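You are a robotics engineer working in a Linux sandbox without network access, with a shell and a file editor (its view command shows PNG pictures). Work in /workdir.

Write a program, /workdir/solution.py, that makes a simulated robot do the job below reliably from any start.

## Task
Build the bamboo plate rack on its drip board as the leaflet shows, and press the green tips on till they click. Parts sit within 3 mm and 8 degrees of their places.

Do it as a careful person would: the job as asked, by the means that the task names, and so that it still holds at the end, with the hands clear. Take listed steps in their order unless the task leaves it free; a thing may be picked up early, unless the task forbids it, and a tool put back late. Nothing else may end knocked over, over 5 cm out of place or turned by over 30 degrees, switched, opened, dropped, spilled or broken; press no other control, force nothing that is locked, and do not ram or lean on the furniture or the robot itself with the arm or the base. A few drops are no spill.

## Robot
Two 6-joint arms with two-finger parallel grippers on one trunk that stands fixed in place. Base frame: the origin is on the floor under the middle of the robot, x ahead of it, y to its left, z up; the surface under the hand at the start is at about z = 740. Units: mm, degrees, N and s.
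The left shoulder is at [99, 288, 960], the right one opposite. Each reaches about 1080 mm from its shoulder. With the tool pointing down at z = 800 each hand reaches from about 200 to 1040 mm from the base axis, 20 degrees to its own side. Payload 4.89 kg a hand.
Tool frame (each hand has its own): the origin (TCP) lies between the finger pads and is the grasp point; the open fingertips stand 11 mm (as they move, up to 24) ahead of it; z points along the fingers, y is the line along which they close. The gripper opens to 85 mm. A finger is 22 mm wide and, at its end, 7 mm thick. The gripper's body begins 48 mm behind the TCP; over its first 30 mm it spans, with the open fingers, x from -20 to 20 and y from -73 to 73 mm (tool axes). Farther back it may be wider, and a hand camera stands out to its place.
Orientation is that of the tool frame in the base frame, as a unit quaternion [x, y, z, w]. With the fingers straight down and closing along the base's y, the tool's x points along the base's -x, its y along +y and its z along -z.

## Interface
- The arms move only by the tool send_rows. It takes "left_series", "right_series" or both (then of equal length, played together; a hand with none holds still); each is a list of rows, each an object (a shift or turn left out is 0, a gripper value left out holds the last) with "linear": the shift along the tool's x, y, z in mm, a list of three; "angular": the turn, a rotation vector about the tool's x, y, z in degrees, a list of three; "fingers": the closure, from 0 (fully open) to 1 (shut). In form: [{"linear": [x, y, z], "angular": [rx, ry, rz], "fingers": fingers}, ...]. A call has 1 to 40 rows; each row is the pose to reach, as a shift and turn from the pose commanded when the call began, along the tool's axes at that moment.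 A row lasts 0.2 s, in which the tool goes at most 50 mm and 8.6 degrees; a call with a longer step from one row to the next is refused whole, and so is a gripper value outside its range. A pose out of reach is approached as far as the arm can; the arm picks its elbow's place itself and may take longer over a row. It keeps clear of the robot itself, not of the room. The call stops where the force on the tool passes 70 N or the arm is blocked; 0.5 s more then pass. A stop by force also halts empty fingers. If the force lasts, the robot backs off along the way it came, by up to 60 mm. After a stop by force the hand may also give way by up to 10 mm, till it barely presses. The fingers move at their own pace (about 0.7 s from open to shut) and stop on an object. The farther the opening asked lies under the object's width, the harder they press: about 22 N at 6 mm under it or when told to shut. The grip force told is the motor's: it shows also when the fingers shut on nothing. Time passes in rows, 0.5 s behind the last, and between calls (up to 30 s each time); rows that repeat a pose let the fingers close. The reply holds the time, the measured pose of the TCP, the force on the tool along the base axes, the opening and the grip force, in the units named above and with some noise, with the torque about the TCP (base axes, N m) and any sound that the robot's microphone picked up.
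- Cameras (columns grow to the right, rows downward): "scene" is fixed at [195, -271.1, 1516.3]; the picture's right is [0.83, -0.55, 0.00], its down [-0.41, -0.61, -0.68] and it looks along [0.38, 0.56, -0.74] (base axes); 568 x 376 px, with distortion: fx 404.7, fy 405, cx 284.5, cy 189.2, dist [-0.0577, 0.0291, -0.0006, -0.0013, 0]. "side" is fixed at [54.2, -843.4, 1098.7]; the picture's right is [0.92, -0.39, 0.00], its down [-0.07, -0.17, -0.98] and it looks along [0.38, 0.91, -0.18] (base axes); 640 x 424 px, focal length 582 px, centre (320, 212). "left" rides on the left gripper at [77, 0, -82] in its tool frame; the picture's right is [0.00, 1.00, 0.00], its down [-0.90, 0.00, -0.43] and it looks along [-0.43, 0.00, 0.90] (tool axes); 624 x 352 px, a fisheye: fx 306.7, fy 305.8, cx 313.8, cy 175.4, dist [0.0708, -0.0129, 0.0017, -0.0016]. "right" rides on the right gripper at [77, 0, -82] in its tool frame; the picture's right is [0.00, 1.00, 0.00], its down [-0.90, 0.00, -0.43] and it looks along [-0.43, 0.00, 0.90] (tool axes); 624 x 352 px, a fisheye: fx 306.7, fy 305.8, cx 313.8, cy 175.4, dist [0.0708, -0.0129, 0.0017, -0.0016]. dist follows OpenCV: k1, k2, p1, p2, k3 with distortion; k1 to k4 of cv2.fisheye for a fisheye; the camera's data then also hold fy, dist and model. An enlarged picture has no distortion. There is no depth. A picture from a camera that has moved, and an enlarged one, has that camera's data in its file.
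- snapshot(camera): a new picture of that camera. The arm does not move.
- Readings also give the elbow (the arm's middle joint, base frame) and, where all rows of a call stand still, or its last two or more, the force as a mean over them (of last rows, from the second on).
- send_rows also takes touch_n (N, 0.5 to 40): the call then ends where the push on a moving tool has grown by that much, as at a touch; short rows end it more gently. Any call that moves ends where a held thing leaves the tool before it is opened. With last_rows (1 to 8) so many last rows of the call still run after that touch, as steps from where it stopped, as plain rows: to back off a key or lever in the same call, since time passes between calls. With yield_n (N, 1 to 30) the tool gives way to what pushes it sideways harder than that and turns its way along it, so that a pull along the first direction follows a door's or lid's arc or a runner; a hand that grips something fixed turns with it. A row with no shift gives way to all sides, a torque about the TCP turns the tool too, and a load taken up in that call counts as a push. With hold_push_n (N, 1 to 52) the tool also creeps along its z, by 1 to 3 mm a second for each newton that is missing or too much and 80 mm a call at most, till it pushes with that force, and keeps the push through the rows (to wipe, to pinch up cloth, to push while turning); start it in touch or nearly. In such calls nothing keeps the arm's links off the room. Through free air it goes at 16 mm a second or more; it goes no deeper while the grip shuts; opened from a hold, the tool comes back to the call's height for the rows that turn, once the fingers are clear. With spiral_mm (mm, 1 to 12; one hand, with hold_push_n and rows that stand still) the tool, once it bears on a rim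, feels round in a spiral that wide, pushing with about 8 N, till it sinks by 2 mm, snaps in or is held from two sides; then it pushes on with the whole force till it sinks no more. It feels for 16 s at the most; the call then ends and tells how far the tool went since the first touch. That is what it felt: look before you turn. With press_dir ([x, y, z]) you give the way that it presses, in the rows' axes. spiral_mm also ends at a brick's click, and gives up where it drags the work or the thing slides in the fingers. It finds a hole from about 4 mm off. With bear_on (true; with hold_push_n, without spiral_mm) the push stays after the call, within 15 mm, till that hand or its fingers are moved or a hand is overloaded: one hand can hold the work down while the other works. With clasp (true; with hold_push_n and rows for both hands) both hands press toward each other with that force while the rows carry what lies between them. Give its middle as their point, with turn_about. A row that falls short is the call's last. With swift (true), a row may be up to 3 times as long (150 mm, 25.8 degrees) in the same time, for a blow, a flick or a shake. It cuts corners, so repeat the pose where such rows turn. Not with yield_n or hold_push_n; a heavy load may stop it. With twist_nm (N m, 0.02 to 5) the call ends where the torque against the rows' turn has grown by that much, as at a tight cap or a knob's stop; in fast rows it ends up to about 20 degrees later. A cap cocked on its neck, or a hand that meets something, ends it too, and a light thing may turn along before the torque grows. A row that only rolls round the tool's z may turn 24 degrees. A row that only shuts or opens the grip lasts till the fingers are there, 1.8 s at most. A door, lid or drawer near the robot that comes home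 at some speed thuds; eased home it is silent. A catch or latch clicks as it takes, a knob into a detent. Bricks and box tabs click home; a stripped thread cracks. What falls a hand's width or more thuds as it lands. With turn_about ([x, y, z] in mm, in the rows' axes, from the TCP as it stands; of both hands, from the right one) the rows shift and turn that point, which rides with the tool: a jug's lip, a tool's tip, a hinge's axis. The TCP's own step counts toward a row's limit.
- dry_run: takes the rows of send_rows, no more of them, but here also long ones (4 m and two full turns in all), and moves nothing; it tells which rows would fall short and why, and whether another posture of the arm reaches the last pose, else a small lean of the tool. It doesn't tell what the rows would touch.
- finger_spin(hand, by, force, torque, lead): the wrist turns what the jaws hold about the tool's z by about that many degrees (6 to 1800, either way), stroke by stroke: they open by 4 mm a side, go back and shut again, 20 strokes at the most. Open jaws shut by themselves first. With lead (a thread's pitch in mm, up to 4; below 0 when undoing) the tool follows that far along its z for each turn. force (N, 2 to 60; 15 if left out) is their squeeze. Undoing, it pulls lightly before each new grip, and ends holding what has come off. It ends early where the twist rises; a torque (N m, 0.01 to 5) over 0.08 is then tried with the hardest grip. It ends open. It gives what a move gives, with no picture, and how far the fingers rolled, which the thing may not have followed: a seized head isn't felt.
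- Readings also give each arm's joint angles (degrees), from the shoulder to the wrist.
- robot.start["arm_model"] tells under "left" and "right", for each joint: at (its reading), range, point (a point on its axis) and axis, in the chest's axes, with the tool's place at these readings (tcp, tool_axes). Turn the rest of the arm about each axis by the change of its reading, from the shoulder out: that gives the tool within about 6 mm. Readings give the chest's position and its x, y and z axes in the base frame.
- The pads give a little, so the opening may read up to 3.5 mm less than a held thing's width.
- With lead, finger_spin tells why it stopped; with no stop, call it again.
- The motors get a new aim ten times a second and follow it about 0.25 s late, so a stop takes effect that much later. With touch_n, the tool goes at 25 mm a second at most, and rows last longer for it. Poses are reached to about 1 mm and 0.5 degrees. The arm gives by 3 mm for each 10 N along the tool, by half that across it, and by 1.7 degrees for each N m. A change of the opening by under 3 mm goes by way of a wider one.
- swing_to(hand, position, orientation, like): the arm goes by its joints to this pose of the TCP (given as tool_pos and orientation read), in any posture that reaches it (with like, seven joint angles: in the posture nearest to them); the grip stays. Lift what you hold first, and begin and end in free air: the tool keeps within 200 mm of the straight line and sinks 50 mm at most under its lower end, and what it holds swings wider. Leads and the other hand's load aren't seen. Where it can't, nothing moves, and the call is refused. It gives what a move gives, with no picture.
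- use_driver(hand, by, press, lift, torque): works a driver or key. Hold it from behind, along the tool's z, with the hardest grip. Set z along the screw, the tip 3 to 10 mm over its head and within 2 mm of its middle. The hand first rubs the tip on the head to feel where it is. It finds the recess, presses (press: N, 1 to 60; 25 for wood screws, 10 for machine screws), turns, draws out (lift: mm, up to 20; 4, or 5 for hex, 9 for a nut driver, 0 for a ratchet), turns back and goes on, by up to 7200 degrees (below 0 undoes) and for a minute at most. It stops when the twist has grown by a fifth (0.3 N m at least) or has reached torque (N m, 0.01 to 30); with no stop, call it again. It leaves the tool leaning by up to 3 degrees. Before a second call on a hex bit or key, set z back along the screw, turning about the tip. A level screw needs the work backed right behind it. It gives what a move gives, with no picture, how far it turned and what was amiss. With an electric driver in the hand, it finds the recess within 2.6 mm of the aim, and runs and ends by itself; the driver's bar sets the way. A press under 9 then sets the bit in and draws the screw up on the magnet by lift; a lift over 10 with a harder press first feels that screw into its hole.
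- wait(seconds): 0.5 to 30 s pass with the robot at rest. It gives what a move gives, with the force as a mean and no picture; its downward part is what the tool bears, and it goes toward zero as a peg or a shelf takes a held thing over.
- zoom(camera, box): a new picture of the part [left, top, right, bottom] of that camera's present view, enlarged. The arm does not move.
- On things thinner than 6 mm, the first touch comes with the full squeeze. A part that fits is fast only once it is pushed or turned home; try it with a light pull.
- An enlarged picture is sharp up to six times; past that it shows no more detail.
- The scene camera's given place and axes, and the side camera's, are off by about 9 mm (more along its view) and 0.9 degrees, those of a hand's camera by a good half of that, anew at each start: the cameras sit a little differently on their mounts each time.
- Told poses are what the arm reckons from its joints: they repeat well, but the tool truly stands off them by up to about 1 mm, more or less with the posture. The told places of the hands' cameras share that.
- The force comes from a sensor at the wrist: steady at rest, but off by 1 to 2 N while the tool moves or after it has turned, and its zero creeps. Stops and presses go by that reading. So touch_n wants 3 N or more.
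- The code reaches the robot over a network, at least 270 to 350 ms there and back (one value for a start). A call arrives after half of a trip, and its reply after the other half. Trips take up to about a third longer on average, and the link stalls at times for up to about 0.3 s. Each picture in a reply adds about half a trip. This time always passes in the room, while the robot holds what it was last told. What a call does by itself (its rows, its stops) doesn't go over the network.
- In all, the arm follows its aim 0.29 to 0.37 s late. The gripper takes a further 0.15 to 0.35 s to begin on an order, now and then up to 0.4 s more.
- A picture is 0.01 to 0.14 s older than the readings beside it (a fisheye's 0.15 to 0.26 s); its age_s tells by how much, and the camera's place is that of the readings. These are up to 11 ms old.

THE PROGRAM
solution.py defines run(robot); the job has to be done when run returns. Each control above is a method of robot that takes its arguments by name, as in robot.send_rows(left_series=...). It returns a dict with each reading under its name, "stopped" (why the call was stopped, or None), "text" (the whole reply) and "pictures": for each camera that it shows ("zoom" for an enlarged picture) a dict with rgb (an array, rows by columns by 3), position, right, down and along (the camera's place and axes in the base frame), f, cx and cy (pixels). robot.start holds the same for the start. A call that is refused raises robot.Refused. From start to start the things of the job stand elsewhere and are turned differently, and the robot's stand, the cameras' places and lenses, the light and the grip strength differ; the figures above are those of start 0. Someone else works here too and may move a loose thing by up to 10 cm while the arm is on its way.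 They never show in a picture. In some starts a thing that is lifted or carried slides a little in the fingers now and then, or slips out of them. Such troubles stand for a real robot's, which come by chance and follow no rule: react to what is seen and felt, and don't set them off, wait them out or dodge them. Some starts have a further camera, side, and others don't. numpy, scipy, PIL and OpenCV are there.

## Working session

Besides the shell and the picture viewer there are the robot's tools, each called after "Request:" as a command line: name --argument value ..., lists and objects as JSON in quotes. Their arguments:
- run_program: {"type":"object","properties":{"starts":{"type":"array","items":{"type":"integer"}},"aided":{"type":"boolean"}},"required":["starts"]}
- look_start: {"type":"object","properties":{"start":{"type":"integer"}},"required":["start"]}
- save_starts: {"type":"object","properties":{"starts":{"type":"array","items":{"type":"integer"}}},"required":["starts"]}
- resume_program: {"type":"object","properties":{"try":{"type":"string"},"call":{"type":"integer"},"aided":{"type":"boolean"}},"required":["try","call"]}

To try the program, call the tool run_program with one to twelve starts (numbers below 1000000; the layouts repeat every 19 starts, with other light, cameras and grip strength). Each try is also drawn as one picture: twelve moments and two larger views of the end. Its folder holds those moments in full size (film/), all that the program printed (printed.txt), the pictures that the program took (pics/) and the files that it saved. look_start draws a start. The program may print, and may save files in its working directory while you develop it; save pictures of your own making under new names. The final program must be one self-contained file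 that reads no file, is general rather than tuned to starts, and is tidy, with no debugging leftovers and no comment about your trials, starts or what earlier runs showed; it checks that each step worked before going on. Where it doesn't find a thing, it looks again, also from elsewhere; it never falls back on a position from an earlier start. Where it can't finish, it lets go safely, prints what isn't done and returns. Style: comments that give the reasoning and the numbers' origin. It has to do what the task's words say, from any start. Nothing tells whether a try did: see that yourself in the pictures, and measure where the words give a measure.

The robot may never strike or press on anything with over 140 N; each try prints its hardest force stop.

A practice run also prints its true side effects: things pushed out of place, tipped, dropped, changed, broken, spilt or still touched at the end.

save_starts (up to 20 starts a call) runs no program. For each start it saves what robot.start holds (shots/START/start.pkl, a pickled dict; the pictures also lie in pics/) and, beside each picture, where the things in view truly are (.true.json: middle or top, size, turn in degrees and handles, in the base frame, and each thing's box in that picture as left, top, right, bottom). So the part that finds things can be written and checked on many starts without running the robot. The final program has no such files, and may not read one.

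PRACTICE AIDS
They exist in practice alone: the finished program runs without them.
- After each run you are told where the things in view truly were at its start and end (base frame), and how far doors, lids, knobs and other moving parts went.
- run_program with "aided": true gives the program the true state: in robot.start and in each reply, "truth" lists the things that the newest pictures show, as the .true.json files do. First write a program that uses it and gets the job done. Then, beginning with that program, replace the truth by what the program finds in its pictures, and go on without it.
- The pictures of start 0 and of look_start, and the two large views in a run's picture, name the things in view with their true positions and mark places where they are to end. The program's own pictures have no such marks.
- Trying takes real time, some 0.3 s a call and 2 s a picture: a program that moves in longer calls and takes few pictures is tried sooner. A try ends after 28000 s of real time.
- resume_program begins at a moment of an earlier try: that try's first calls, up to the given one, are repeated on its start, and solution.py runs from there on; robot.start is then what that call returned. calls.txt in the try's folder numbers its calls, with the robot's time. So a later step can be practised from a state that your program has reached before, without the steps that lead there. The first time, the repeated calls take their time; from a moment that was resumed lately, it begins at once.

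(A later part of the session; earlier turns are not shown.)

```bash
cd /workdir && cat src/b_vision.py
```

```text
# ---------------------------------------------------------------- pictures

FAINT_EDGE = 3.0       # grey levels per pixel; the camera's grain stays under this


class View:
    """An enlarged picture of the hand camera (free of distortion) and where it was taken."""

    def __init__(self, picture, tool, gap, mount):
        self.rgb = cv2.GaussianBlur(picture['rgb'].astype(np.float32), (0, 0), 0.7)
        self.f, self.centre = picture['f'], np.array([picture['cx'], picture['cy']])
        self.tool, self.mount = tool, mount
        self.hand = Body('hand', hand_shape(gap), tool)
        self.fields = {}

    @property
    def camera(self):
        return self.tool @ self.mount

    @property
    def eye(self):
        return self.camera[:3, 3]

    def project(self, points):
        local = (points - self.eye) @ self.camera[:3, :3]
        return self.f * local[..., :2] / np.maximum(local[..., 2:], 1) + self.centre

    def scale(self, point):
        """Pixels per mm at a point."""
        return self.f / max((point - self.eye) @ self.camera[:3, 2], 1)

    def on_level(self, pixels, z):
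        flat = (np.asarray(pixels, float) - self.centre) / self.f
        rays = np.concatenate([flat, np.ones_like(flat[..., :1])], -1) @ self.camera[:3, :3].T
        return self.eye + rays * (z - self.eye[2]) / np.minimum(rays[..., 2:], -1e-3)

    def within(self, pixels, border=3):
        return ((pixels > border) & (pixels < np.array(self.rgb.shape[1::-1]) - 1 - border)).all(-1)

    def shows(self, points, bodies, own=()):
        """Which points are in the picture and hidden neither by the hand nor by a body."""
        return self.within(self.project(points)) & in_sight(points, self.eye,
                                                            [self.hand, *bodies], own)

    def colours(self):
        """Brightness, greenness and warmth (red over blue); the last two ignore the exposure."""
        r, g, b = cv2.split(self.rgb + 4)
        return (r + g + b) / 3, (g - np.maximum(r, b)) / g, np.log(r / b)

    def edge_field(self, blur):
        """The edges' directions, as doubled angles so that either side may be the brighter one."""
        if blur not in self.fields:
            smooth = cv2.GaussianBlur(self.rgb, (0, 0), blur)
            dx, dy = (cv2.Sobel(smooth, -1, *d) * (blur + 0.7) / 8 for d in ((1, 0), (0, 1)))
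            field = np.dstack([(dx * dx - dy * dy).sum(-1), 2 * (dx * dy).sum(-1)])
            self.fields[blur] = field / ((dx * dx + dy * dy).sum(-1)[..., None] + (3 * FAINT_EDGE) ** 2)
        return self.fields[blur]

    def covered_by(self, bodies):
        mask = np.zeros(self.rgb.shape[:2], np.float32)
        for body in bodies:
            pixels = np.clip(self.project(body.skin), -9999, 9999).astype(np.int32)
            cv2.fillConvexPoly(mask, cv2.convexHull(pixels), 1)
        return mask


def in_sight(points, eye, bodies, own=()):
    """Which points can be seen from eye. They may lie on the surface of the bodies in own."""
    length = norm(eye - points, axis=-1)[:, None] - 35      # stop short of the camera's own case
    steps = np.minimum(np.r_[0.7, 1.5, 3, np.arange(5, 150, 4.0)], length)
    steps = np.c_[steps, np.maximum(length - np.arange(0, 110, 5.0), 5)]
    rays = points[:, None] + steps[..., None] * unit(eye - points)[:, None]
    seen = np.ones(len(points), bool)
    for body in {*bodies, *own}:
        seen &= body.distance(rays, far=1.0).min(1) > (-0.1 if body in own else 0.3)
    return seen


def sample(image, pixels):
    pixels = np.ascontiguousarray(pixels, np.float32)
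    return cv2.remap(image, pixels, None, cv2.INTER_LINEAR, borderMode=cv2.BORDER_REPLICATE)


class Outline:
    """The edges of some bodies that a view should show, to be matched to the picture's edges."""

    def __init__(self, view, bodies, others=()):
        lines = []
        for body in bodies:
            local = body.shape.edges(carry(inv(body.at), view.eye))
            lines.append(np.c_[carry(body.at, local[:, :3]), local[:, 3:] @ body.at[:3, :3].T])
        lines = np.vstack(lines)
        seen = view.shows(lines[:, :3], others, bodies)
        self.view, self.share = view, seen.mean()
        self.points = lines[seen, :3]
        self.pixels = view.project(self.points)
        self.along = unit(view.project(self.points + 0.1 * lines[seen, 3:]) - self.pixels)
        self.across = self.along[:, ::-1] * (1, -1)
        self.usable = len(self.points) >= 14
        self.scale = view.scale(self.points.mean(0)) if self.usable else 1.0

    def offsets(self, reach):
        """For each point, how far across (px) the picture's edge lies, and how strong it is."""
        steps = span(reach + 1, 0.5)
        line = self.pixels[:, None] + steps[:, None] * self.across[:, None]
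        colour = sum(sample(self.view.rgb, line + k * self.along[:, None]) for k in (-1, 0, 1)) / 3
        slope = norm(colour[:, 2:] - colour[:, :-2], axis=-1) / (steps[2] - steps[0])
        slope = cv2.GaussianBlur(slope, (5, 1), 1.0)
        left, mid, right = slope[:, :-2], slope[:, 1:-1], slope[:, 2:]
        steps = steps[2:-2]
        merit = mid * ((mid >= left) & (mid >= right)) * np.exp(-(steps / reach) ** 2)
        best = np.arange(len(merit)), merit.argmax(1)
        bend = np.maximum(2 * mid[best] - left[best] - right[best], 1e-6)
        between = np.clip((right[best] - left[best]) / (2 * bend), -1, 1) * (steps[1] - steps[0])
        return steps[best[1]] + between, mid[best] * (merit[best] > 0)

    def agreement(self):
        """The share of the points that have an edge where they should."""
        if not self.usable:
            return 0.0
        slack = max(0.8, 0.3 * self.scale)
        offset, strength = self.offsets(3 * slack)
        return float(np.mean((abs(offset) < slack) & (strength > FAINT_EDGE)))

    def merits(self, moves, step):
        """For many rigid moves, about step mm apart, how well each lays the outline on edges."""
        field = self.view.edge_field(max(0.6, round(step * self.scale) / 2))
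        nx, ny = self.across.T
        wanted = np.c_[nx * nx - ny * ny, 2 * nx * ny]
        merits = []
        for batch in np.array_split(moves, len(moves) // 1000 + 1):
            points = self.points @ batch[:, :3, :3].transpose(0, 2, 1) + batch[:, None, :3, 3]
            match = (sample(field, self.view.project(points)) * wanted).sum(-1)
            merits.append((np.maximum(match, 0) ** 2).mean(1))
        return np.concatenate(merits)


def move_bodies(bodies, move):
    for body in bodies:
        body.at = move @ body.at


def moves_of(frame, values):
    """Rigid moves, from rows of three shifts along and three turns about the axes of frame."""
    moves = np.tile(np.eye(4), (len(values), 1, 1))
    moves[:, :3, 3] = values[:, :3]
    moves[:, :3, :3] = Rotation.from_rotvec(values[:, 3:], degrees=True).as_matrix()
    return frame @ moves @ inv(frame)


def grid_of_moves(frame, *ranges):
    return moves_of(frame, np.array(list(itertools.product(*ranges)), float))


def outlines(views, bodies, others):
    return [outline for outline in (Outline(view, bodies, others) for view in views) if outline.usable]


def search(views, bodies, others, moves, step):
    """Moves the bodies by the best of the given moves."""
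    merits = [outline.merits(moves, step) for outline in outlines(views, bodies, others)]
    if merits:
        move_bodies(bodies, moves[sum(merits).argmax()])


def fit(views, bodies, others, frame, play, reach=2.0):
    """Moves the bodies, as one, until their edges lie on the pictures'; gives the agreement.

    play tells how far they may be off: three shifts along and three turns about frame's axes.
    """
    play, total = np.array(play, float), np.zeros(6)
    for narrowing in (1, 0.7, 0.4, 0.25, 0.2):
        rows = []
        for outline in outlines(views, bodies, others):
            window = max(2.0, reach * narrowing * outline.scale)
            local = carry(inv(frame), outline.points)
            slopes = [((outline.view.project(carry(frame @ pose(d[:3], d[3:]), local)) - outline.pixels)
                       * outline.across).sum(1) * 100 for d in np.diag(play) / 100]
            # Neighbouring points share their errors, so a view counts as 15 measurements at
            # most, each good to 0.4 px or, as the shapes are no truer, 0.1 mm.
            trust = min(15 / len(local), 0.25) / max(0.4, 0.1 * outline.scale) ** 2
            rows.append(np.column_stack(np.broadcast_arrays(*outline.offsets(window), window, trust, *slopes)))
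        if not rows:
            return 0.0
        rows = np.vstack(rows)
        (offset, strength, window, trust), slopes, step = rows.T[:4], rows[:, 4:], np.zeros(6)
        for tolerance in (1, 0.6, 0.4, 0.3):
            miss = (offset - slopes @ step) / (tolerance * window)
            weight = trust * np.minimum(strength / (4 * FAINT_EDGE), 1) ** 2 / (1 + miss ** 2) ** 2
            step = np.linalg.solve(slopes.T * weight @ slopes + np.eye(6),
                                   slopes.T * weight @ offset - total)
        total += step
        move_bodies(bodies, frame @ pose((step * play)[:3], (step * play)[3:]) @ inv(frame))
    return float(np.mean([outline.agreement() for outline in outlines(views, bodies, others)] or 0))


def fit_on_table(view, bodies, others, reach=2.0, roam=0.0, twist=0.0):
    """Fits things that can only slide and turn flat, after a search of roam mm and twist degrees."""
    def frame():
        return pose(np.mean([body.middle for body in bodies], axis=0))

    while roam > reach:
        step = np.clip(roam / 10, 0.7, 5)
        moves = grid_of_moves(frame(), span(roam, step), span(roam, step), [0], [0], [0],
                              span(twist, min(step, 3)))
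        search([view], bodies, others, moves, step)
        roam, twist = step, min(twist, 3)
    return fit([view], bodies, others, frame(), (5, 5, 0, 0, 0, 3), reach)


# ---------------------------------------------------------------- finding things

def find_slab(view, mask, table, size, headings, allowed=None, open_end=False):
    """The pose of the slab whose top the mask fills best while leaving a band round it empty,
    and the contrast of the two (1 at best). With open_end, mask may go on past its +x side."""
    cell, half, band = 3.0, 220, 4
    middle = view.on_level(np.array(view.rgb.shape[1::-1]) / 2, table + size[2])
    cells = np.arange(-half, half + 1) * cell
    flat = np.stack(np.meshgrid(cells, cells, [0.0], indexing='ij'), -1)[:, :, 0]
    rows, columns = (2 * round(side / cell / 2 - 0.5) + 1 for side in size[:2])
    outer = (columns + 2 * band, rows + (1 if open_end else 2) * band)
    best = (None, -1.0)
    for angle in headings:
        points = carry(pose(middle, angle * Z), flat)
        pixels = view.project(points)
        top = sample(mask.astype(np.float32), pixels) * view.within(pixels).astype(np.float32)
        inside = cv2.boxFilter(top, -1, (columns, rows), normalize=False)
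        around = cv2.boxFilter(top, -1, outer, normalize=False,
                               anchor=(columns // 2 + band, rows // 2 + band)) - inside
        contrast = inside / (rows * columns) - around / (outer[0] * outer[1] - rows * columns)
        if allowed:
            contrast[~allowed(points)] = -1
        peak = np.unravel_index(contrast.argmax(), contrast.shape)
        if contrast[peak] > best[1]:
            best = pose(points[peak] - size[2] * Z, angle * Z), float(contrast[peak])
    return best


def surfaces(view):
    """Masks of the bare table, the dark mat, white things and the dark wood of the peg block.

    The pale wooden table fills much of any wide view, so its colour is the yardstick.
    """
    bright, green, warm = view.colours()
    table = (warm > np.percentile(warm, 75) - 0.1) & (bright > np.percentile(bright, 60))
    bright = bright / np.median(bright[table])
    green = green - np.median(green[table])
    warm = warm - np.median(warm[table])
    return {'table': (warm > -0.2) & (bright > 0.45),
            'mat': (warm < -0.4) & (bright < 0.62) & (green > 0.14),
            'white': (warm < -0.27) & (warm > -0.65) & (bright > 0.62),
            'block': (warm > 0.1) & (bright < 0.68) & (green < -0.14)}


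def find_holes(view, z):
    """The middles of dark round spots, 8.4 mm wide, in wood at about height z."""
    red = view.rgb[..., 0] + 4
    width = int(13 * view.f / (view.eye[2] - z)) | 1
    around = cv2.morphologyEx(red, cv2.MORPH_CLOSE, np.ones((width, width), np.uint8))
    warm = view.colours()[2]
    holes = []
    for darkness in (0.55, 0.7, 0.4):
        contours = cv2.findContours((red < darkness * around).astype(np.uint8), cv2.RETR_LIST,
                                    cv2.CHAIN_APPROX_NONE)[0]
        for contour in contours:
            if not 8 <= len(contour) <= 4 * width:
                continue
            rim = view.on_level(contour[:, 0], z)
            middle = rim.mean(0)
            radii = norm(rim - middle, axis=1)
            wood = sample(warm, view.project(circle(middle, 6.5)[None, :, :3]))
            if (2.6 < radii.mean() < 5 and radii.std() < 0.8 and np.median(wood) > 0.3
                    and all(norm(middle - hole) > 5 for hole in holes)):
                holes.append(middle)
    return holes


def find_beams(view, table):
    """Cross bars and rails that stand as they will in the rack, told by their rows of holes."""
    holes = np.array(find_holes(view, table + 21)).reshape(-1, 3)
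    found = []
    for name, pattern in HOLES.items():
        for a, b in itertools.combinations(holes, 2):
            # The second hole from each end: these lie in the top face of either part.
            if abs(norm(b - a) + 2 * pattern[1, 0]) > 3:
                continue
            at = pose((*(a + b)[:2] / 2, table), heading(b - a) * Z)
            expected = view.on_level(view.project(carry(at, pattern)), table + 21)
            met = norm(expected[:, None] - holes, axis=-1).min(1) < 3
            body = part(name, at)
            # A hole on a notch's floor may be hidden; a rail needs all five to be told from a shifted one.
            if (met.sum() >= (5 if name == 'long rail' else 3)
                    and all(other.distance(body.middle[None])[0] > 3 for other in found)
                    and fit([view], [part(name, at)], [], at, (5, 5, 5, 0, 1, 3)) > 0.6):
                fit_on_table(view, [body], [])
                found.append(body)
    return found


def hole_pixels(view, beam):
    """Where the middle of each hole of a beam shows, measured singly; nan for a hidden one."""
    pixels = []
    for middle in HOLES[beam.name]:
        hole = Body('hole', HOLE, beam.at @ pose(middle))
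        clear = fit([view], [hole], [], hole.at, (2, 2, 0, 0, 0, 0), 1.5) > 0.7
        pixels.append(view.project(hole.at[:3, 3]) if clear else (np.nan, np.nan))
    return np.array(pixels)


def green_patches(view, known=()):
    """Outlines of the patches of the kit's strong green (0.45; the mat has about 0.06)."""
    mask = (view.colours()[1] > 0.22) & (view.covered_by(known) == 0)
    mask = cv2.morphologyEx(mask.astype(np.uint8), cv2.MORPH_OPEN, np.ones((3, 3), np.uint8))
    for contour in cv2.findContours(mask, cv2.RETR_EXTERNAL, cv2.CHAIN_APPROX_NONE)[0]:
        if view.within(contour[:, 0], 1).all():
            yield cv2.convexHull(contour)[:, 0].astype(np.float32)


def silhouette(view, body):
    rims = np.vstack([circle(z * Z, r)[:, :3] for z, r in zip(body.shape.z, body.shape.r)])
    return cv2.convexHull(view.project(carry(body.at, rims)).astype(np.float32))[:, 0]


def centroid(polygon):
    m = cv2.moments(polygon)
    return np.array([m['m10'], m['m01']]) / max(m['m00'], 1e-6)


def find_green(view, table):
    """Tips and the pot: green patches that have their size and outline."""
    found = []
    for patch in green_patches(view):
        for name in ('tip', 'spoon pot'):
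            half = SHAPES[name].z[-1] / 2
            spot = view.on_level(centroid(patch), table + half)
            body = part(name, pose(spot - half * Z))
            body.at[:3, 3] += spot - view.on_level(centroid(silhouette(view, body)), table + half)
            model = silhouette(view, body)
            shared = cv2.intersectConvexConvex(patch, model)[0]
            if shared > 0.7 * max(cv2.contourArea(patch), cv2.contourArea(model)):
                if fit_on_table(view, [body], [], reach=half / 4) > 0.5:
                    found.append(body)
    return found


# ---------------------------------------------------------------- finding a fallen part

def find_sticks(view, name, level, known):
    """The two likeliest places (middle, heading) of a wooden part that lies about level: two
    parallel edges of its length with wood between them, where no known wood accounts for that."""
    length = max(np.subtract(*SHAPES[name].bounds[::-1]))
    cell, half = 1.5, 150
    side, long = round((6.3 if name in TENON else 10) / cell), round(length / cell) | 1
    wood = (np.clip((view.colours()[2] - 0.25) / 0.2, 0, 1)
            * (1 - 0.9 * view.covered_by(b for b in known if b.name in (*HOLES, *TENON, 'leaflet')))
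            * (1 - 0.4 * view.covered_by(b for b in known if b.name == 'block')))
    middle = view.on_level(np.array(wood.shape[::-1]) / 2, level)
    layers = cv2.GaussianBlur(np.dstack([view.rgb, wood]), (0, 0), 0.4 * cell * view.scale(middle))
    cells = np.arange(-half, half + 1) * cell
    flat = np.stack(np.meshgrid(cells, cells, [0.0], indexing='ij'), -1)[:, :, 0]
    peaks = []
    for angle in range(0, 180, 2):
        points = carry(pose(middle, angle * Z), flat)
        pixels = view.project(points)
        top = sample(layers, pixels)
        along, across = ((slope ** 2).sum(-1) for slope in np.gradient(top[..., :3], axis=(0, 1)))
        edge = cv2.dilate(across / (along + across + (3 * FAINT_EDGE) ** 2), np.ones((1, 3)))
        ridge = (np.minimum(np.roll(edge, side, 1), np.roll(edge, -side, 1)) * view.within(pixels)
                 * cv2.blur(top[..., 3], (side | 1, 1)))
        inside = cv2.blur(ridge, (1, long))
        beyond = (cv2.blur(ridge, (1, long + 24)) * (long + 24) - inside * long) / 24
        merit = inside - 0.7 * beyond
        peak = np.unravel_index(merit.argmax(), merit.shape)
        peaks.append((merit[peak], points[peak], angle))
    found = []
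    for merit, point, angle in sorted(peaks, key=lambda peak: -peak[0]):
        if merit > 0.22 and all(norm(point - other) > length / 3 for other, _ in found):
            found.append((point, angle))
    return found[:2]


def stray_poses(view, name, table, known):
    """Yields, for each thing in the view that may be the part, the poses it may have: groups of
    like attitude, at all heights along the line of sight."""
    low, high = SHAPES[name].bounds
    level = table + (high - low)[1] / 2
    if name in HOLES:
        spots = [(body.middle, heading(body.at[:3, 0])) for body in find_beams(view, table)
                 if body.name == name and all(b.name != name or norm(b.middle - body.middle) > 16 for b in known)]
        spots, slopes = spots + find_sticks(view, name, level + 11, known), span(0.5, 0.05)
        attitudes = [spin(X, roll) for roll in (0, 90, 180, 270)]
    elif name in TENON:
        spots, slopes = find_sticks(view, name, level + 6, known), span(0.8, 0.08)
        attitudes = [spin(Y, 90), spin(Y, -90)]
    else:
        patches = green_patches(view, [b for b in known if b.name in ('tip', 'spoon pot', 'leaflet')])
        spots, slopes = [], [0]
        for patch in sorted(patches, key=cv2.contourArea, reverse=True):
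            spot = view.on_level(centroid(patch), level)
            # Part of it may be hidden; a sliver beside a known green part is too narrow.
            if 0.45 < min(cv2.minAreaRect(patch)[1]) / view.scale(spot) / (high - low)[1] < 2:
                spots.append((spot, 0))
        attitudes = [np.eye(4), spin(Y, 180)] + [spin(Z, a) @ spin(Y, 90) for a in range(0, 360, 20)]
    for spot, yaw in spots:
        sight = (view.eye - spot) / (view.eye - spot)[2]
        lines = [unit(carry(spin(Z, yaw), X) + slope * sight) for slope in sorted(slopes, key=abs)]
        frames = np.array([
            pose(spot + (level + up - spot[2]) * sight + on * line, heading(line) * Z)
            @ spin(Y, angle_between(line, Z) - 90)
            for line in lines for up in np.arange(0, 58, 3) for on in (0, -4, 4, -8, 8, -12, 12)])
        yield [frames @ turned @ pose(-(low + high) / 2) for turned in attitudes]


def recognise(views, name, groups, known):
    """The part, in that of the poses which fits several views best; None if none fits well."""
    half = np.subtract(*SHAPES[name].bounds[::-1]) / 2
    # Turns that move the part's rim by 1 mm.
    unit_move = np.r_[1, 1, 1, [np.degrees(1 / norm(np.delete(half, k))) for k in range(3)]]
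    scatter = np.vstack([np.zeros(6), np.random.default_rng(0).normal(size=(1500, 6))]) * unit_move

    def frame(body):
        return body.at @ pose(np.add(*body.shape.bounds) / 2)

    def likeness(body):
        return sum(outline.merits(np.eye(4)[None], 2)[0] for outline in outlines(views, [body], known))

    def evidence(body):
        return sum(len(outline.points) * (outline.agreement() - 0.5) for outline in outlines(views, [body], known))

    bodies = [Body(name, OUTLINED[name], poses[0]) for poses in groups]
    for body, poses in zip(bodies, groups):
        search(views, [body], [], poses @ inv(poses[0]), 3)
        search(views, [body], known, moves_of(frame(body), 2.5 * scatter), 2)
    bodies = sorted(bodies, key=likeness)[-4:]
    # Its two ends are much alike, so the likeliest pose is also tried the other way round.
    for axis in (X,) if name not in HOLES else ():
        flip = frame(bodies[-1]) @ spin(axis, 180) @ inv(frame(bodies[-1]))
        bodies.append(Body(name, OUTLINED[name], flip @ bodies[-1].at))
    merits = {}
    for body in bodies:
        for step in (1.5, 0.8):
            search(views, [body], known, moves_of(frame(body), step * scatter), step)
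        merits[body] = fit(views, [body], known, frame(body), 2 * unit_move, 1.5)
    best = max(bodies, key=evidence)
    apart = all(body.distance(best.middle[None])[0] > 1 for body in known
                if body.name in (name, 'room', 'block', 'board'))
    return part(name, best.at) if merits[best] > 0.55 and apart else None
```

```bash
cd /workdir && cat src/c_arm.py
```

```text
# ---------------------------------------------------------------- the arm

DOWN = spin(Y, 180)            # fingers down, closing along y, the camera on the robot's side
OPEN = 85.0


class Mishap(Exception):
    """A step did not work; the hand is made safe and the step is tried again."""


def must(stop):
    if stop:
        raise Mishap(stop)


class Arm:
    """One arm: moves through poses of the base frame, and the latest readings."""

    def __init__(self, robot, side):
        self.robot, self.side, self.reply = robot, side, robot.start
        self.aim = self.measured       # rows count from the commanded pose, so that is tracked

    def reading(self, name):
        return np.array(self.reply[f'{self.side}_{name}'], float)

    @property
    def measured(self):
        turn = Rotation.from_quat(self.reading('orientation')).as_rotvec(degrees=True)
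        return pose(self.reading('tool_pos'), turn)

    @property
    def gap(self):
        return float(self.reading('finger_gap'))

    @property
    def heard_snap(self):
        return any(word in self.reply['text'] for word in ('snap', 'click'))

    def play(self, poses, gap=None, gap_from=0, **options):
        """Sends poses as rows, in as many calls as it takes, and sets the fingers from row gap_from
        on; gives the reason of a stop, if any."""
        done = 0
        while done < len(poses):
            rows = []
            for target in poses[done:done + 40]:
                step = inv(self.aim) @ target
                if rows and norm(turn_of(step)) > 165:     # a rotation vector flips at half a turn
                    break
                rows.append({'linear': step[:3, 3].tolist(), 'angular': turn_of(step).tolist()})
                if gap is not None and done + len(rows) > gap_from:
                    rows[-1]['fingers'] = float(np.clip(1 - gap / OPEN, 0, 1))
            try:
                self.reply = self.robot.send_rows(**{f'{self.side}_series': rows}, **options)
            except self.robot.Refused as refusal:
                return f'a move was refused ({refusal})'
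            done += len(rows)
            self.aim = self.measured if self.reply['stopped'] else poses[done - 1]
            if self.reply['stopped']:
                return self.reply['stopped']
        return None

    def slide(self, by, speed=150.0, rest=0, **options):
        """Goes straight by a vector at speed mm/s (a row lasts 0.2 s), then stays for rest rows."""
        count = max(1, int(np.ceil(norm(by) / (0.2 * speed))))
        poses = [pose(np.multiply(by, k / count)) @ self.aim for k in range(1, count + 1)]
        return self.play(poses + poses[-1:] * rest, **options)

    def grip(self, gap):
        self.play([self.aim], gap)

    def wait(self):
        self.reply = self.robot.wait(seconds=0.5)

    def settle(self, goal, point, slack, twist_slack):
        """Brings a point of the tool frame to within slack mm of where the pose goal has it.

        The joints stick on moves of under a millimetre, so each try takes a short run-up.
        """
        pivot, asked = pose(carry(goal, point)), goal
        for _ in range(5):
            must(self.play([pivot @ pose((1.5 * k, 1.5 * k, k), 0.7 * k * Z) @ inv(pivot) @ asked
                            for k in (2, 2, 1, 0, 0)]))
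            miss = carry(goal, point) - carry(self.measured, point)
            twist = turn_of(goal @ inv(self.measured))[2]
            if norm(miss[:2]) < slack and abs(twist) < twist_slack:
                break
            asked = pivot @ pose(0.7 * miss, 0.8 * twist * Z) @ inv(pivot) @ asked


class Linkage:
    """The left arm's posture for a pose of the tool, in closed form, elbow up."""

    def __init__(self, start):
        model = start['arm_model']['left']
        points = np.array(model['point']) + start['chest position']
        axes = np.array(model['axis'])
        self.base, sideways = points[0], axes[1]
        self.upper = norm(np.cross(points[3] - points[1], sideways))
        self.fore = norm(np.cross(points[4] - points[3], sideways))
        self.offset = (self.base - points[5]) @ sideways
        self.link = (points[6] - points[5]) @ axes[5]
        wrist = points[5] + self.link * axes[5]
        self.length = norm(np.add(model['tcp'], start['chest position']) - wrist)
        self.roll_limit = model['range'][6][1] - 6

    def posture(self, tool):
        """The hand's heading as the joints count it (not wrapped) and balls (x, y, z, radius) that
        cover the arm; None where the arm would be at a limit or near a singular posture."""
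        along = tool[:3, 2]
        wrist = tool[:3, 3] - self.length * along
        out = wrist - self.base
        if norm(out[:2]) < 2 * self.offset:
            return None
        bearing = heading(out) + np.degrees(np.arcsin(self.offset / norm(out[:2])))
        forward, sideways = spin(Z, bearing)[:3, :2].T
        link = unit(np.cross(along, sideways))
        corner = wrist - self.link * link
        far, high = (corner - self.base) @ forward, (corner - self.base)[2]
        bend = np.arccos(np.clip((far ** 2 + high ** 2 - self.upper ** 2 - self.fore ** 2)
                                 / (2 * self.upper * self.fore), -1, 1))
        roll = heading((-link @ tool[:3, 0], -link @ tool[:3, 1]))
        if not (22 < np.degrees(bend) < 155 and abs(roll) < self.roll_limit
                and abs(along @ sideways) < 0.87 and link @ forward > 0 and link[2] > -0.8):
            return None
        lean = np.arctan2(far, high) - np.arctan2(self.fore * np.sin(bend),
                                                  self.upper + self.fore * np.cos(bend))
        elbow = self.base + self.upper * (np.sin(lean) * forward + np.cos(lean) * Z)
        # The forearm runs 13 cm to the left of the hand, and the motor at its end stands out more.
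        motor = corner + self.offset * sideways
        balls = [(wrist, 52), (wrist + 45 * along, 45), (corner, 55), (motor + 12 * sideways, 48),
                 ((motor + corner) / 2, 48), ((motor + elbow) / 2, 48), (elbow, 72)]
        return bearing + roll, np.array([(*middle, radius) for middle, radius in balls])


def attitude(yaw, lean=(0, 0, 0)):
    """The hand pointing down, turned to yaw, then tipped by a level rotation vector."""
    return pose(turn=lean) @ spin(Z, yaw) @ DOWN


def yaw_and_lean(tool):
    lean = unit(np.cross(-Z, tool[:3, 2])) * angle_between(-Z, tool[:3, 2])
    return heading((pose(turn=-lean) @ tool @ DOWN)[:3, 0]), lean


class Planner:
    """Keeps the hand, the arm and a held part off the bodies of the room."""

    def __init__(self, start):
        self.linkage = Linkage(start)
        self.bodies = []

    def clearance(self, tool, gap, load=None):
        """Room to spare at a pose, beyond what the hand keeps, 2.5 mm for the load (points in the
        tool frame) and 12 mm for the arm."""
        posture = self.linkage.posture(tool)
        if posture is None:
            return -np.inf
        hand = hand_skin(round(gap))
        if load is not None:
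            hand = np.vstack([hand, np.c_[load, np.full(len(load), 2.5)]])
        points, balls = carry(tool, hand[:, :3]), posture[1]
        low, high = points.min(0), points.max(0)
        spare = 20.0
        for body in self.bodies:
            middle, size = body.middle, norm(np.subtract(*body.shape.bounds)) / 2
            if norm(balls[:, :3] - middle, axis=1).min() < size + 110:
                spare = min(spare, (body.distance(balls[:, :3], 110.0) - balls[:, 3] - 12).min())
            if norm(middle - np.clip(middle, low, high)) < size + 26:
                spare = min(spare, (body.distance(points, 26.0) - hand[:, 3]).min())
            if spare < -25:
                break
        return spare

    def line(self, start, goal, speed):
        """Rows from start to goal. The hand turns the way its last joint allows, which may be the
        long way round, by 8 degrees a row at most, and the first and last rows are short."""
        ends = []
        for tool in (start, goal):
            yaw, lean = yaw_and_lean(tool)
            posture = self.linkage.posture(tool)
            counted = posture[0] if posture else heading(tool[:3, 3] - self.linkage.base) + 12
            ends.append(np.r_[tool[:3, 3], counted + wrap(yaw - counted), lean])
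        change = ends[1] - ends[0]
        count = int(np.ceil(max(norm(change[:3]) / (0.2 * speed),
                                (abs(change[3]) + norm(change[4:])) / 8)))
        parts = np.r_[(np.arange(count) + 0.5) / max(count, 1), 1]
        return [pose(v[:3]) @ attitude(v[3], v[4:]) for v in ends[0] + parts[:, None] * change]

    def route(self, start, goal, gap, load=None):
        """The lowest way of the form up, across, down that is clear; None if there is none."""
        speed = 230 if load is None else 160
        ends = [self.clearance(tool, gap, load=load) for tool in (start, goal)]
        low = min(start[2, 3], goal[2, 3])
        for level, back in itertools.product(low + np.arange(0, 330, 25), (0, 60)):
            # At long reach the arm cannot rise straight up, so it may draw back as it does.
            over = [pose(max(level - tool[2, 3], 0) * Z - back * X) @ tool for tool in (start, goal)]
            across = self.line(*over, 100)
            # The arm lags and cuts corners, so more room is asked on the way than at its ends.
            wanted = [min(12, *(end - 1 + norm(tool[:3, 3] - at[:3, 3]) / 8
                                for end, at in zip(ends, (start, goal)))) for tool in across]
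            checks = list(zip(across, np.minimum(wanted, max(min(ends), 0) + 6)))
            if level > low + 200:
                checks = [(tool, min(*ends, 0) - 1) for tool in across]
            checks += [(tool, min(ends[0], 0) - 1) for tool in self.line(start, over[0], 100)]
            checks += [(tool, min(ends[1], 0) - 1) for tool in self.line(over[1], goal, 100)]
            if all(self.clearance(tool, gap, load=load) >= room for tool, room in checks):
                stops = [start, *over, goal]
                return [row for a, b in zip(stops, stops[1:]) if not np.allclose(a, b)
                        for row in self.line(a, b, speed)]
        return None
```

```bash
cd /workdir && cat src/d_job.py
```

```text
# ---------------------------------------------------------------- looking about

class Worker:
    """The left hand with its camera, and what it knows of the room."""

    def __init__(self, robot):
        self.robot = robot
        self.arm = Arm(robot, 'left')
        self.planner = Planner(robot.start)
        self.bodies = self.planner.bodies
        self.lens = robot.start['pictures']['left']
        # The camera as it is meant to sit on the hand, and as it is found to sit.
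        self.nominal = shift(77, 0, -82) @ spin(Y, -25.56) @ spin(Z, 90)
        self.mount = self.nominal.copy()
        self.table = 740.0
        self.mat = None
        self.rack = []                             # the board and what is built on it
        self.stock = []                            # the peg block and the pegs still in it
        self.loose = []                            # all parts that are yet to be built in
        self.held, self.grasp = None, None         # the part in the fingers, and how it is held
        self.lost = []                             # parts gone missing, as they were last known

    def load(self):
        return None if self.held is None else carry(inv(self.grasp.tool), self.held.shape.skin())

    def go(self, goal, gap=None):
        """Takes the hand to goal round all that is known, setting empty fingers on the way."""
        gap = None if self.held else gap
        widest = max(self.arm.gap, gap or 0)
        rows = self.planner.route(self.arm.aim, goal, widest, self.load())
        if rows is None:
            raise Mishap('there is no clear way for the hand')
        free = next((k for k, row in enumerate(rows) if self.planner.clearance(row, widest) > 0), len(rows))
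        must(self.arm.play(rows + [goal], gap, free))
        if norm(self.arm.reading('tool_pos') - goal[:3, 3]) > 5:
            raise Mishap('the hand fell short of its goal')
        if gap is not None and abs(self.arm.gap - gap) > 2:
            self.arm.grip(gap)

    def zoom(self, box):
        # The picture is up to 0.26 s old, so the hand has to have been at rest for that long.
        self.arm.wait()
        picture = self.robot.zoom(camera='left', box=box)['pictures']['zoom']
        # The picture's axes are told more finely than the tool's; its place is told less truly.
        tool = pose(self.arm.reading('tool_pos'))
        axes = np.array([picture[k] for k in ('right', 'down', 'along')]).T
        tool[:3, :3] = Rotation.from_matrix(axes).as_matrix() @ self.nominal[:3, :3].T
        return View(picture, tool, self.arm.gap, self.mount)

    def look(self, point, radius):
        """An enlarged picture of a ball round a point, from where the hand is."""
        local = carry(inv(self.arm.measured @ self.mount), point)
        off_axis = np.radians(angle_between(local, Z))
        bent = off_axis * np.polyval([*self.lens['dist'][::-1], 1], off_axis ** 2)
        middle = (self.lens['cx'], self.lens['cy']) + self.lens['f'] * bent * unit(local[:2])
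        half = max(self.lens['f'] * np.arctan(radius / norm(local)), 55)     # six times at most
        size = np.array(self.lens['rgb'].shape[1::-1])
        middle = np.clip(middle, 0, size)
        corners = np.clip([middle - half, middle + half], 0, size)
        return self.zoom([int(v) for v in corners.ravel()])

    def look_over(self, points, margin):
        """An enlarged picture that takes in the points, with margin mm round them."""
        eye = (self.arm.measured @ self.mount)[:3, 3]
        rays, far = unit(points - eye), norm(points - eye, axis=1).mean()
        middle = unit(rays.min(0) + rays.max(0))
        return self.look(eye + far * middle, far * np.tan(np.arccos((rays @ middle).min())) + margin)

    def look_at(self, body):
        return self.look_over(body.skin, 15)

    def vantage(self, points, height=130.0, like=None, own=()):
        """A clear pose of the open hand, with the TCP about height over the points, from which
        they are seen steeply. Poses turned like the given one come first."""
        target = points.mean(0)
        yaw, lean = yaw_and_lean(self.arm.aim if like is None else like)
        leans = [lean, 0 * Z] + [carry(spin(Z, a), size * X)
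                                 for size in (18, 32) for a in range(0, 360, 45)]
        options = []
        for turn, tip, aside in itertools.product(range(-150, 181, 30), leans, (0, -70, 70)):
            tool = pose(target) @ attitude(yaw + turn, tip) @ shift(-15, aside, -height)
            slant = angle_between((tool @ self.mount)[:3, 3] - target, Z)
            options.append((abs(turn) / 6 + max(slant, 20) + norm(tip - lean) / 5 + norm(tip) / 4,
                            tool))
        best, most = None, 0.3
        for _, tool in sorted(options, key=lambda option: option[0]):
            if self.planner.clearance(tool, OPEN, self.load()) > 4:
                share = in_sight(points, (tool @ self.mount)[:3, 3],
                                 [b for b in self.bodies if b not in own]
                                 + [Body('hand', hand_shape(OPEN), tool)]).mean()
                if share > most:
                    best, most = tool, share
                if share > 0.85:
                    break
        if best is None:
            raise Mishap('no clear view')
        return best

    def others(self, *bodies):
        return [body for body in [*self.bodies, self.held] if body and body not in bodies]

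    def overview(self, place):
        self.go(pose(place) @ DOWN, OPEN)
        return self.zoom([60, 0, 564, 300])

    def map_room(self, view):
        """Finds the mat, the leaflet and the table's edges in a wide view; False if it cannot."""
        masks = surfaces(view)
        at, contrast = find_slab(view, masks['mat'], self.table, (348, 598, 0), span(12, 1.5))
        if contrast < 0.25:
            return False
        mat = Body('mat', MAT, at)
        fit_on_table(view, [mat], [], reach=12)
        at, contrast = find_slab(
            view, masks['white'], self.table, (24, 428, 2), heading(mat.at[:3, 0]) + span(16, 2),
            lambda p: (abs(carry(inv(mat.at), p) - (210, 0, 0)) < 150).all(-1), open_end=True)
        if contrast < 0.4:
            return False
        leaflet = Body('leaflet', LEAFLET, at @ shift(-12) @ LEAFLET_LEAN)
        fit_on_table(view, [leaflet], [], reach=6)
        # The side wall rises where the strip of bare table beside the mat ends.
        ys = np.arange(305.0, 700, 2)
        strip = view.project(carry(mat.at, np.stack(np.meshgrid(span(170, 10), ys, [0]), -1)[:, :, 0]))
        bare = sample(masks['table'].astype(np.float32), strip).mean(1)
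        wall = ys[np.argmax(bare < 0.3)] if (bare < 0.3).any() else ys[-1]
        room = Boxes([(-450, 400, -1500, wall, -60, -1.5),        # the table
                      (-1500, 600, wall, wall + 300, -60, 1200),  # the side wall
                      (390, 700, -1500, 1000, -60, 1200),         # the wall behind the table
                      (-175, 175, -1000, -346, 0, 102),           # the next mat, with its jars
                      (175, 390, -1000, -400, 0, 270)])           # and its leaflet
        self.mat = mat.at
        self.bodies[:] = [Body('room', room, mat.at), leaflet]
        return True

    def in_work_area(self, body):
        """Leaves out the leaflet's drawings and what belongs to the next job."""
        x, y, _ = carry(inv(self.mat), body.middle)
        u, v, _ = carry(LEAFLET_LEAN @ inv(self.bodies[1].at), body.middle)
        return -450 < x < 390 and y > -345 and not (u > 0 and abs(v) < 212)

    def detect(self, view):
        found = find_beams(view, self.table) + find_green(view, self.table)
        return [body for body in found if self.in_work_area(body)
                and view.shows(body.middle[None], self.bodies[:2]).all()]

    def sweep(self, turn=0):
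        """Views from above that together cover the work area, beside the leaflet too."""
        for x, y, yaw in ((-20, 0, 0), (-230, 170, 0), (-230, -170, 0), (-40, -290, -30),
                          (150, -290, -30), (130, 0, 0), (0, 230, 40), (230, 270, 30)):
            like = self.mat @ attitude(yaw + turn)
            point = carry(self.mat, (x, y, 30))
            try:
                self.go(self.vantage(point[None], 240, like, self.bodies[2:]), OPEN)
            except Mishap:
                continue
            yield self.look(point, 210)

    def calibrate(self, first, target):
        """Finds how the camera sits on the hand, and the table's height, from the beams' holes:
        seen from near and far, with the hand turned and tipped, they must stay in their places."""
        views = [first]
        for yaw, pitch, aside, height in ((100, 0, 0, 130), (50, -22, 70, 240), (0, 0, 0, 100),
                                          (-30, 22, -80, 220), (-80, -22, 0, 140), (-130, 0, 70, 220)):
            tools = [pose(target - back * Y) @ attitude(yaw) @ spin(Y, pitch) @ shift(20, aside, -height - up)
                     for back in (0, 50, 100) for up in (0, 50, 100)]
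            # Nothing on the table is known yet; the tallest part stands 132 mm high.
            tools = [tool for tool in tools if tool[2, 3] > self.table + 170
                     and self.planner.clearance(tool, OPEN) > 10]
            if tools:
                self.go(tools[0], OPEN)
                views.append(self.look(target, 125))
        beams, sightings = [], []
        for view in views:
            for seen in self.detect(view):
                if seen.name in HOLES:
                    same = [k for k, beam in enumerate(beams)
                            if beam.name == seen.name and norm(beam.middle - seen.middle) < 30]
                    if not same:
                        beams.append(seen)
                    k = same[0] if same else len(beams) - 1
                    order = 1 if seen.at[:3, 0] @ beams[k].at[:3, 0] > 0 else -1
                    sightings.append((view, k, hole_pixels(view, seen)[::order]))
        if len({view for view, _, _ in sightings}) < 5:
            return False

        def misses(v):
            self.mount[:] = self.nominal @ pose(v[:3], v[3:6])
            holes = [carry(beam.at @ pose((x, y, v[6]), turn * Z), HOLES[beam.name])
                     for beam, (x, y, turn) in zip(beams, v[7:].reshape(-1, 3))]
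            sway = v[-3 * len(views):].reshape(-1, 3)      # the arm's own error in each posture
            # The last terms hold things near their told places. Like 0.3 px count: 5 mm and
            # 0.5 degrees of the camera, 0.75 mm of the table and 0.2 mm of sway.
            return np.nan_to_num(np.concatenate(
                [(view.project(holes[k] + sway[views.index(view)]) - pixels).ravel()
                 for view, k, pixels in sightings]
                + [0.06 * v[:3], 0.6 * v[3:6], 0.4 * v[6:7], 1.5 * sway.ravel()]))

        solution = least_squares(misses, np.zeros(7 + 3 * len(beams) + 3 * len(views))).x
        if misses(solution).std() > 0.8:
            self.mount[:] = self.nominal
            return False
        self.table += solution[6]
        return True

    def get_bearings(self):
        """Maps the room, calibrates the camera and finds the board and the peg block."""
        for place in ((680, 230, 1190), (600, 130, 1230), (560, 280, 1230)):
            wide = self.overview(place)
            if not self.map_room(wide):
                continue
            for view in itertools.chain([wide], self.sweep()):
                beams = [b for b in self.detect(view) if b.name == 'long rail']
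                if beams and self.calibrate(view, min(beams, key=lambda b: norm(
                        b.middle - carry(self.mat, (-120, -50, 0)))).middle):
                    break
            else:
                continue
            wide = self.overview(place)
            if self.map_room(wide) and self.find_board(wide) and self.find_block(wide):
                self.note(self.detect(wide))
                return
        raise Mishap('the work place was not recognised')

    def find_board(self, wide):
        at, contrast = find_slab(wide, surfaces(wide)['white'], self.table, (276, 150, BOARD_TOP),
                                 range(0, 180, 3),
                                 lambda p: (abs(carry(inv(self.mat), p)) < (200, 300, 50)).all(-1))
        if contrast < 0.4:
            return False
        self.go(pose(at[:3, 3]) @ attitude(wrap(2 * heading(at[:3, 1])) / 2) @ shift(-45, 0, -215), OPEN)
        view = self.look(at[:3, 3], 165)
        board = Body('board', BOARD, at)
        if fit_on_table(view, [board], [], reach=8) < 0.5:
            return False
        self.rack = max((board_set(board.at @ spin(Z, turn)) for turn in (0, 180)),
                        key=lambda bodies: Outline(view, bodies[1:]).agreement())
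        self.bodies += self.rack
        return True

    def find_block(self, wide):
        at, contrast = find_slab(wide, surfaces(wide)['block'], self.table, (206, 72, BLOCK_TOP),
                                 range(0, 180, 3),
                                 lambda p: (abs(carry(inv(self.mat), p)) < (400, 330, 50)).all(-1))
        if contrast < 0.3:
            return False
        self.go(self.vantage(carry(at, [(0, 0, 90)]), 160, attitude(-90)), OPEN)
        view = self.look(carry(at, (0, 0, 70)), 150)
        options = [block_set(at @ spin(Z, turn)) for turn in (0, 180)]
        merits = [fit_on_table(view, bodies, [], roam=8, twist=4) for bodies in options]
        if max(merits) < 0.6:
            return False
        self.stock = options[np.argmax(merits)]
        self.bodies += self.stock
        self.loose += self.stock[1:]
        return True

    def note(self, found):
        """Adds newly seen loose parts to what is known."""
        for body in found:
            known = [b for b in self.loose + self.rack
                     if b.name == body.name and norm(b.middle - body.middle) < 16]
            if not known:
                self.loose.append(body)
                self.bodies.append(body)
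            elif known[0] in self.loose:
                known[0].at = body.at

    def missing(self):
        return [name for name, count in COUNTS.items()
                if sum(body.name == name for body in self.loose + self.rack) < count]

    def survey(self):
        """Finds the parts as they are laid out: upright on the table."""
        views = self.sweep()
        while self.missing() and (view := next(views, None)):
            self.note(self.detect(view))

    def forget(self, body):
        for group in (self.loose, self.stock, self.rack, self.bodies):
            if body in group:
                group.remove(body)

    def lose(self, body, why):
        self.forget(body)
        self.lost.append(body)
        raise Mishap(why)

    def look_down(self, point, radius, like=None):
        point = np.r_[point[:2], self.table + 20]
        self.go(self.vantage(point[None], 0.4 * radius + 140, like, self.bodies[2:]), OPEN)
        return self.look(point, radius)

    def relocate(self, group):
        """Finds the rack or the peg block again, which may have been moved by up to 10 cm."""
        view = self.look_down(group[0].middle, 250)
        before = group[0].at
        for roam, twist in ((4, 2), (110, 24)):
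            if fit_on_table(view, group, self.others(*group), 2, roam, twist) > 0.5:
                return
            move_bodies(group, before @ inv(group[0].at))

    def examine(self, name, groups):
        """Looks from three sides at what may be a missing part, and takes it up if it is."""
        rough = part(name, groups[0][0])
        if not self.in_work_area(rough):
            return False
        views, first = [], yaw_and_lean(self.arm.aim)[0]
        height = max(self.table + 165, rough.skin[:, 2].max() + 70) - rough.middle[2]
        for yaw in sorted((-100, 10, 120), key=lambda yaw: yaw * (10 - first)):
            with contextlib.suppress(Mishap):
                self.go(self.vantage(rough.middle[None], height, attitude(yaw), self.bodies[2:]), OPEN)
                views.append(self.look_over(rough.skin, 35))
        body = recognise(views, name, groups, self.bodies)
        if body is not None:
            self.loose.insert(0, body)
            self.bodies.append(body)
        return body is not None

    def hunt(self, name, guesses):
        """Searches for a part that may lie any way up: at and near the guessed poses, then all over."""
        near = (self.look_down(at[:3, 3], 190) for at in guesses[:1])
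        spots = []
        for view in itertools.chain(near, self.sweep(), self.sweep(-70)):
            expected = [body for body in (part(name, at) for at in guesses)
                        if fit_on_table(view, [body], self.bodies, 2, 6, 3) > 0.55]
            guesses = []
            for groups in itertools.chain(([body.at[None]] for body in expected),
                                          stray_poses(view, name, self.table, self.bodies)):
                spots.append(part(name, groups[0][0]).middle)
                # A spot that has been examined twice in vain is left alone.
                if (norm(spots - spots[-1], axis=1) < 25).sum() <= 2 and self.examine(name, groups):
                    return
```

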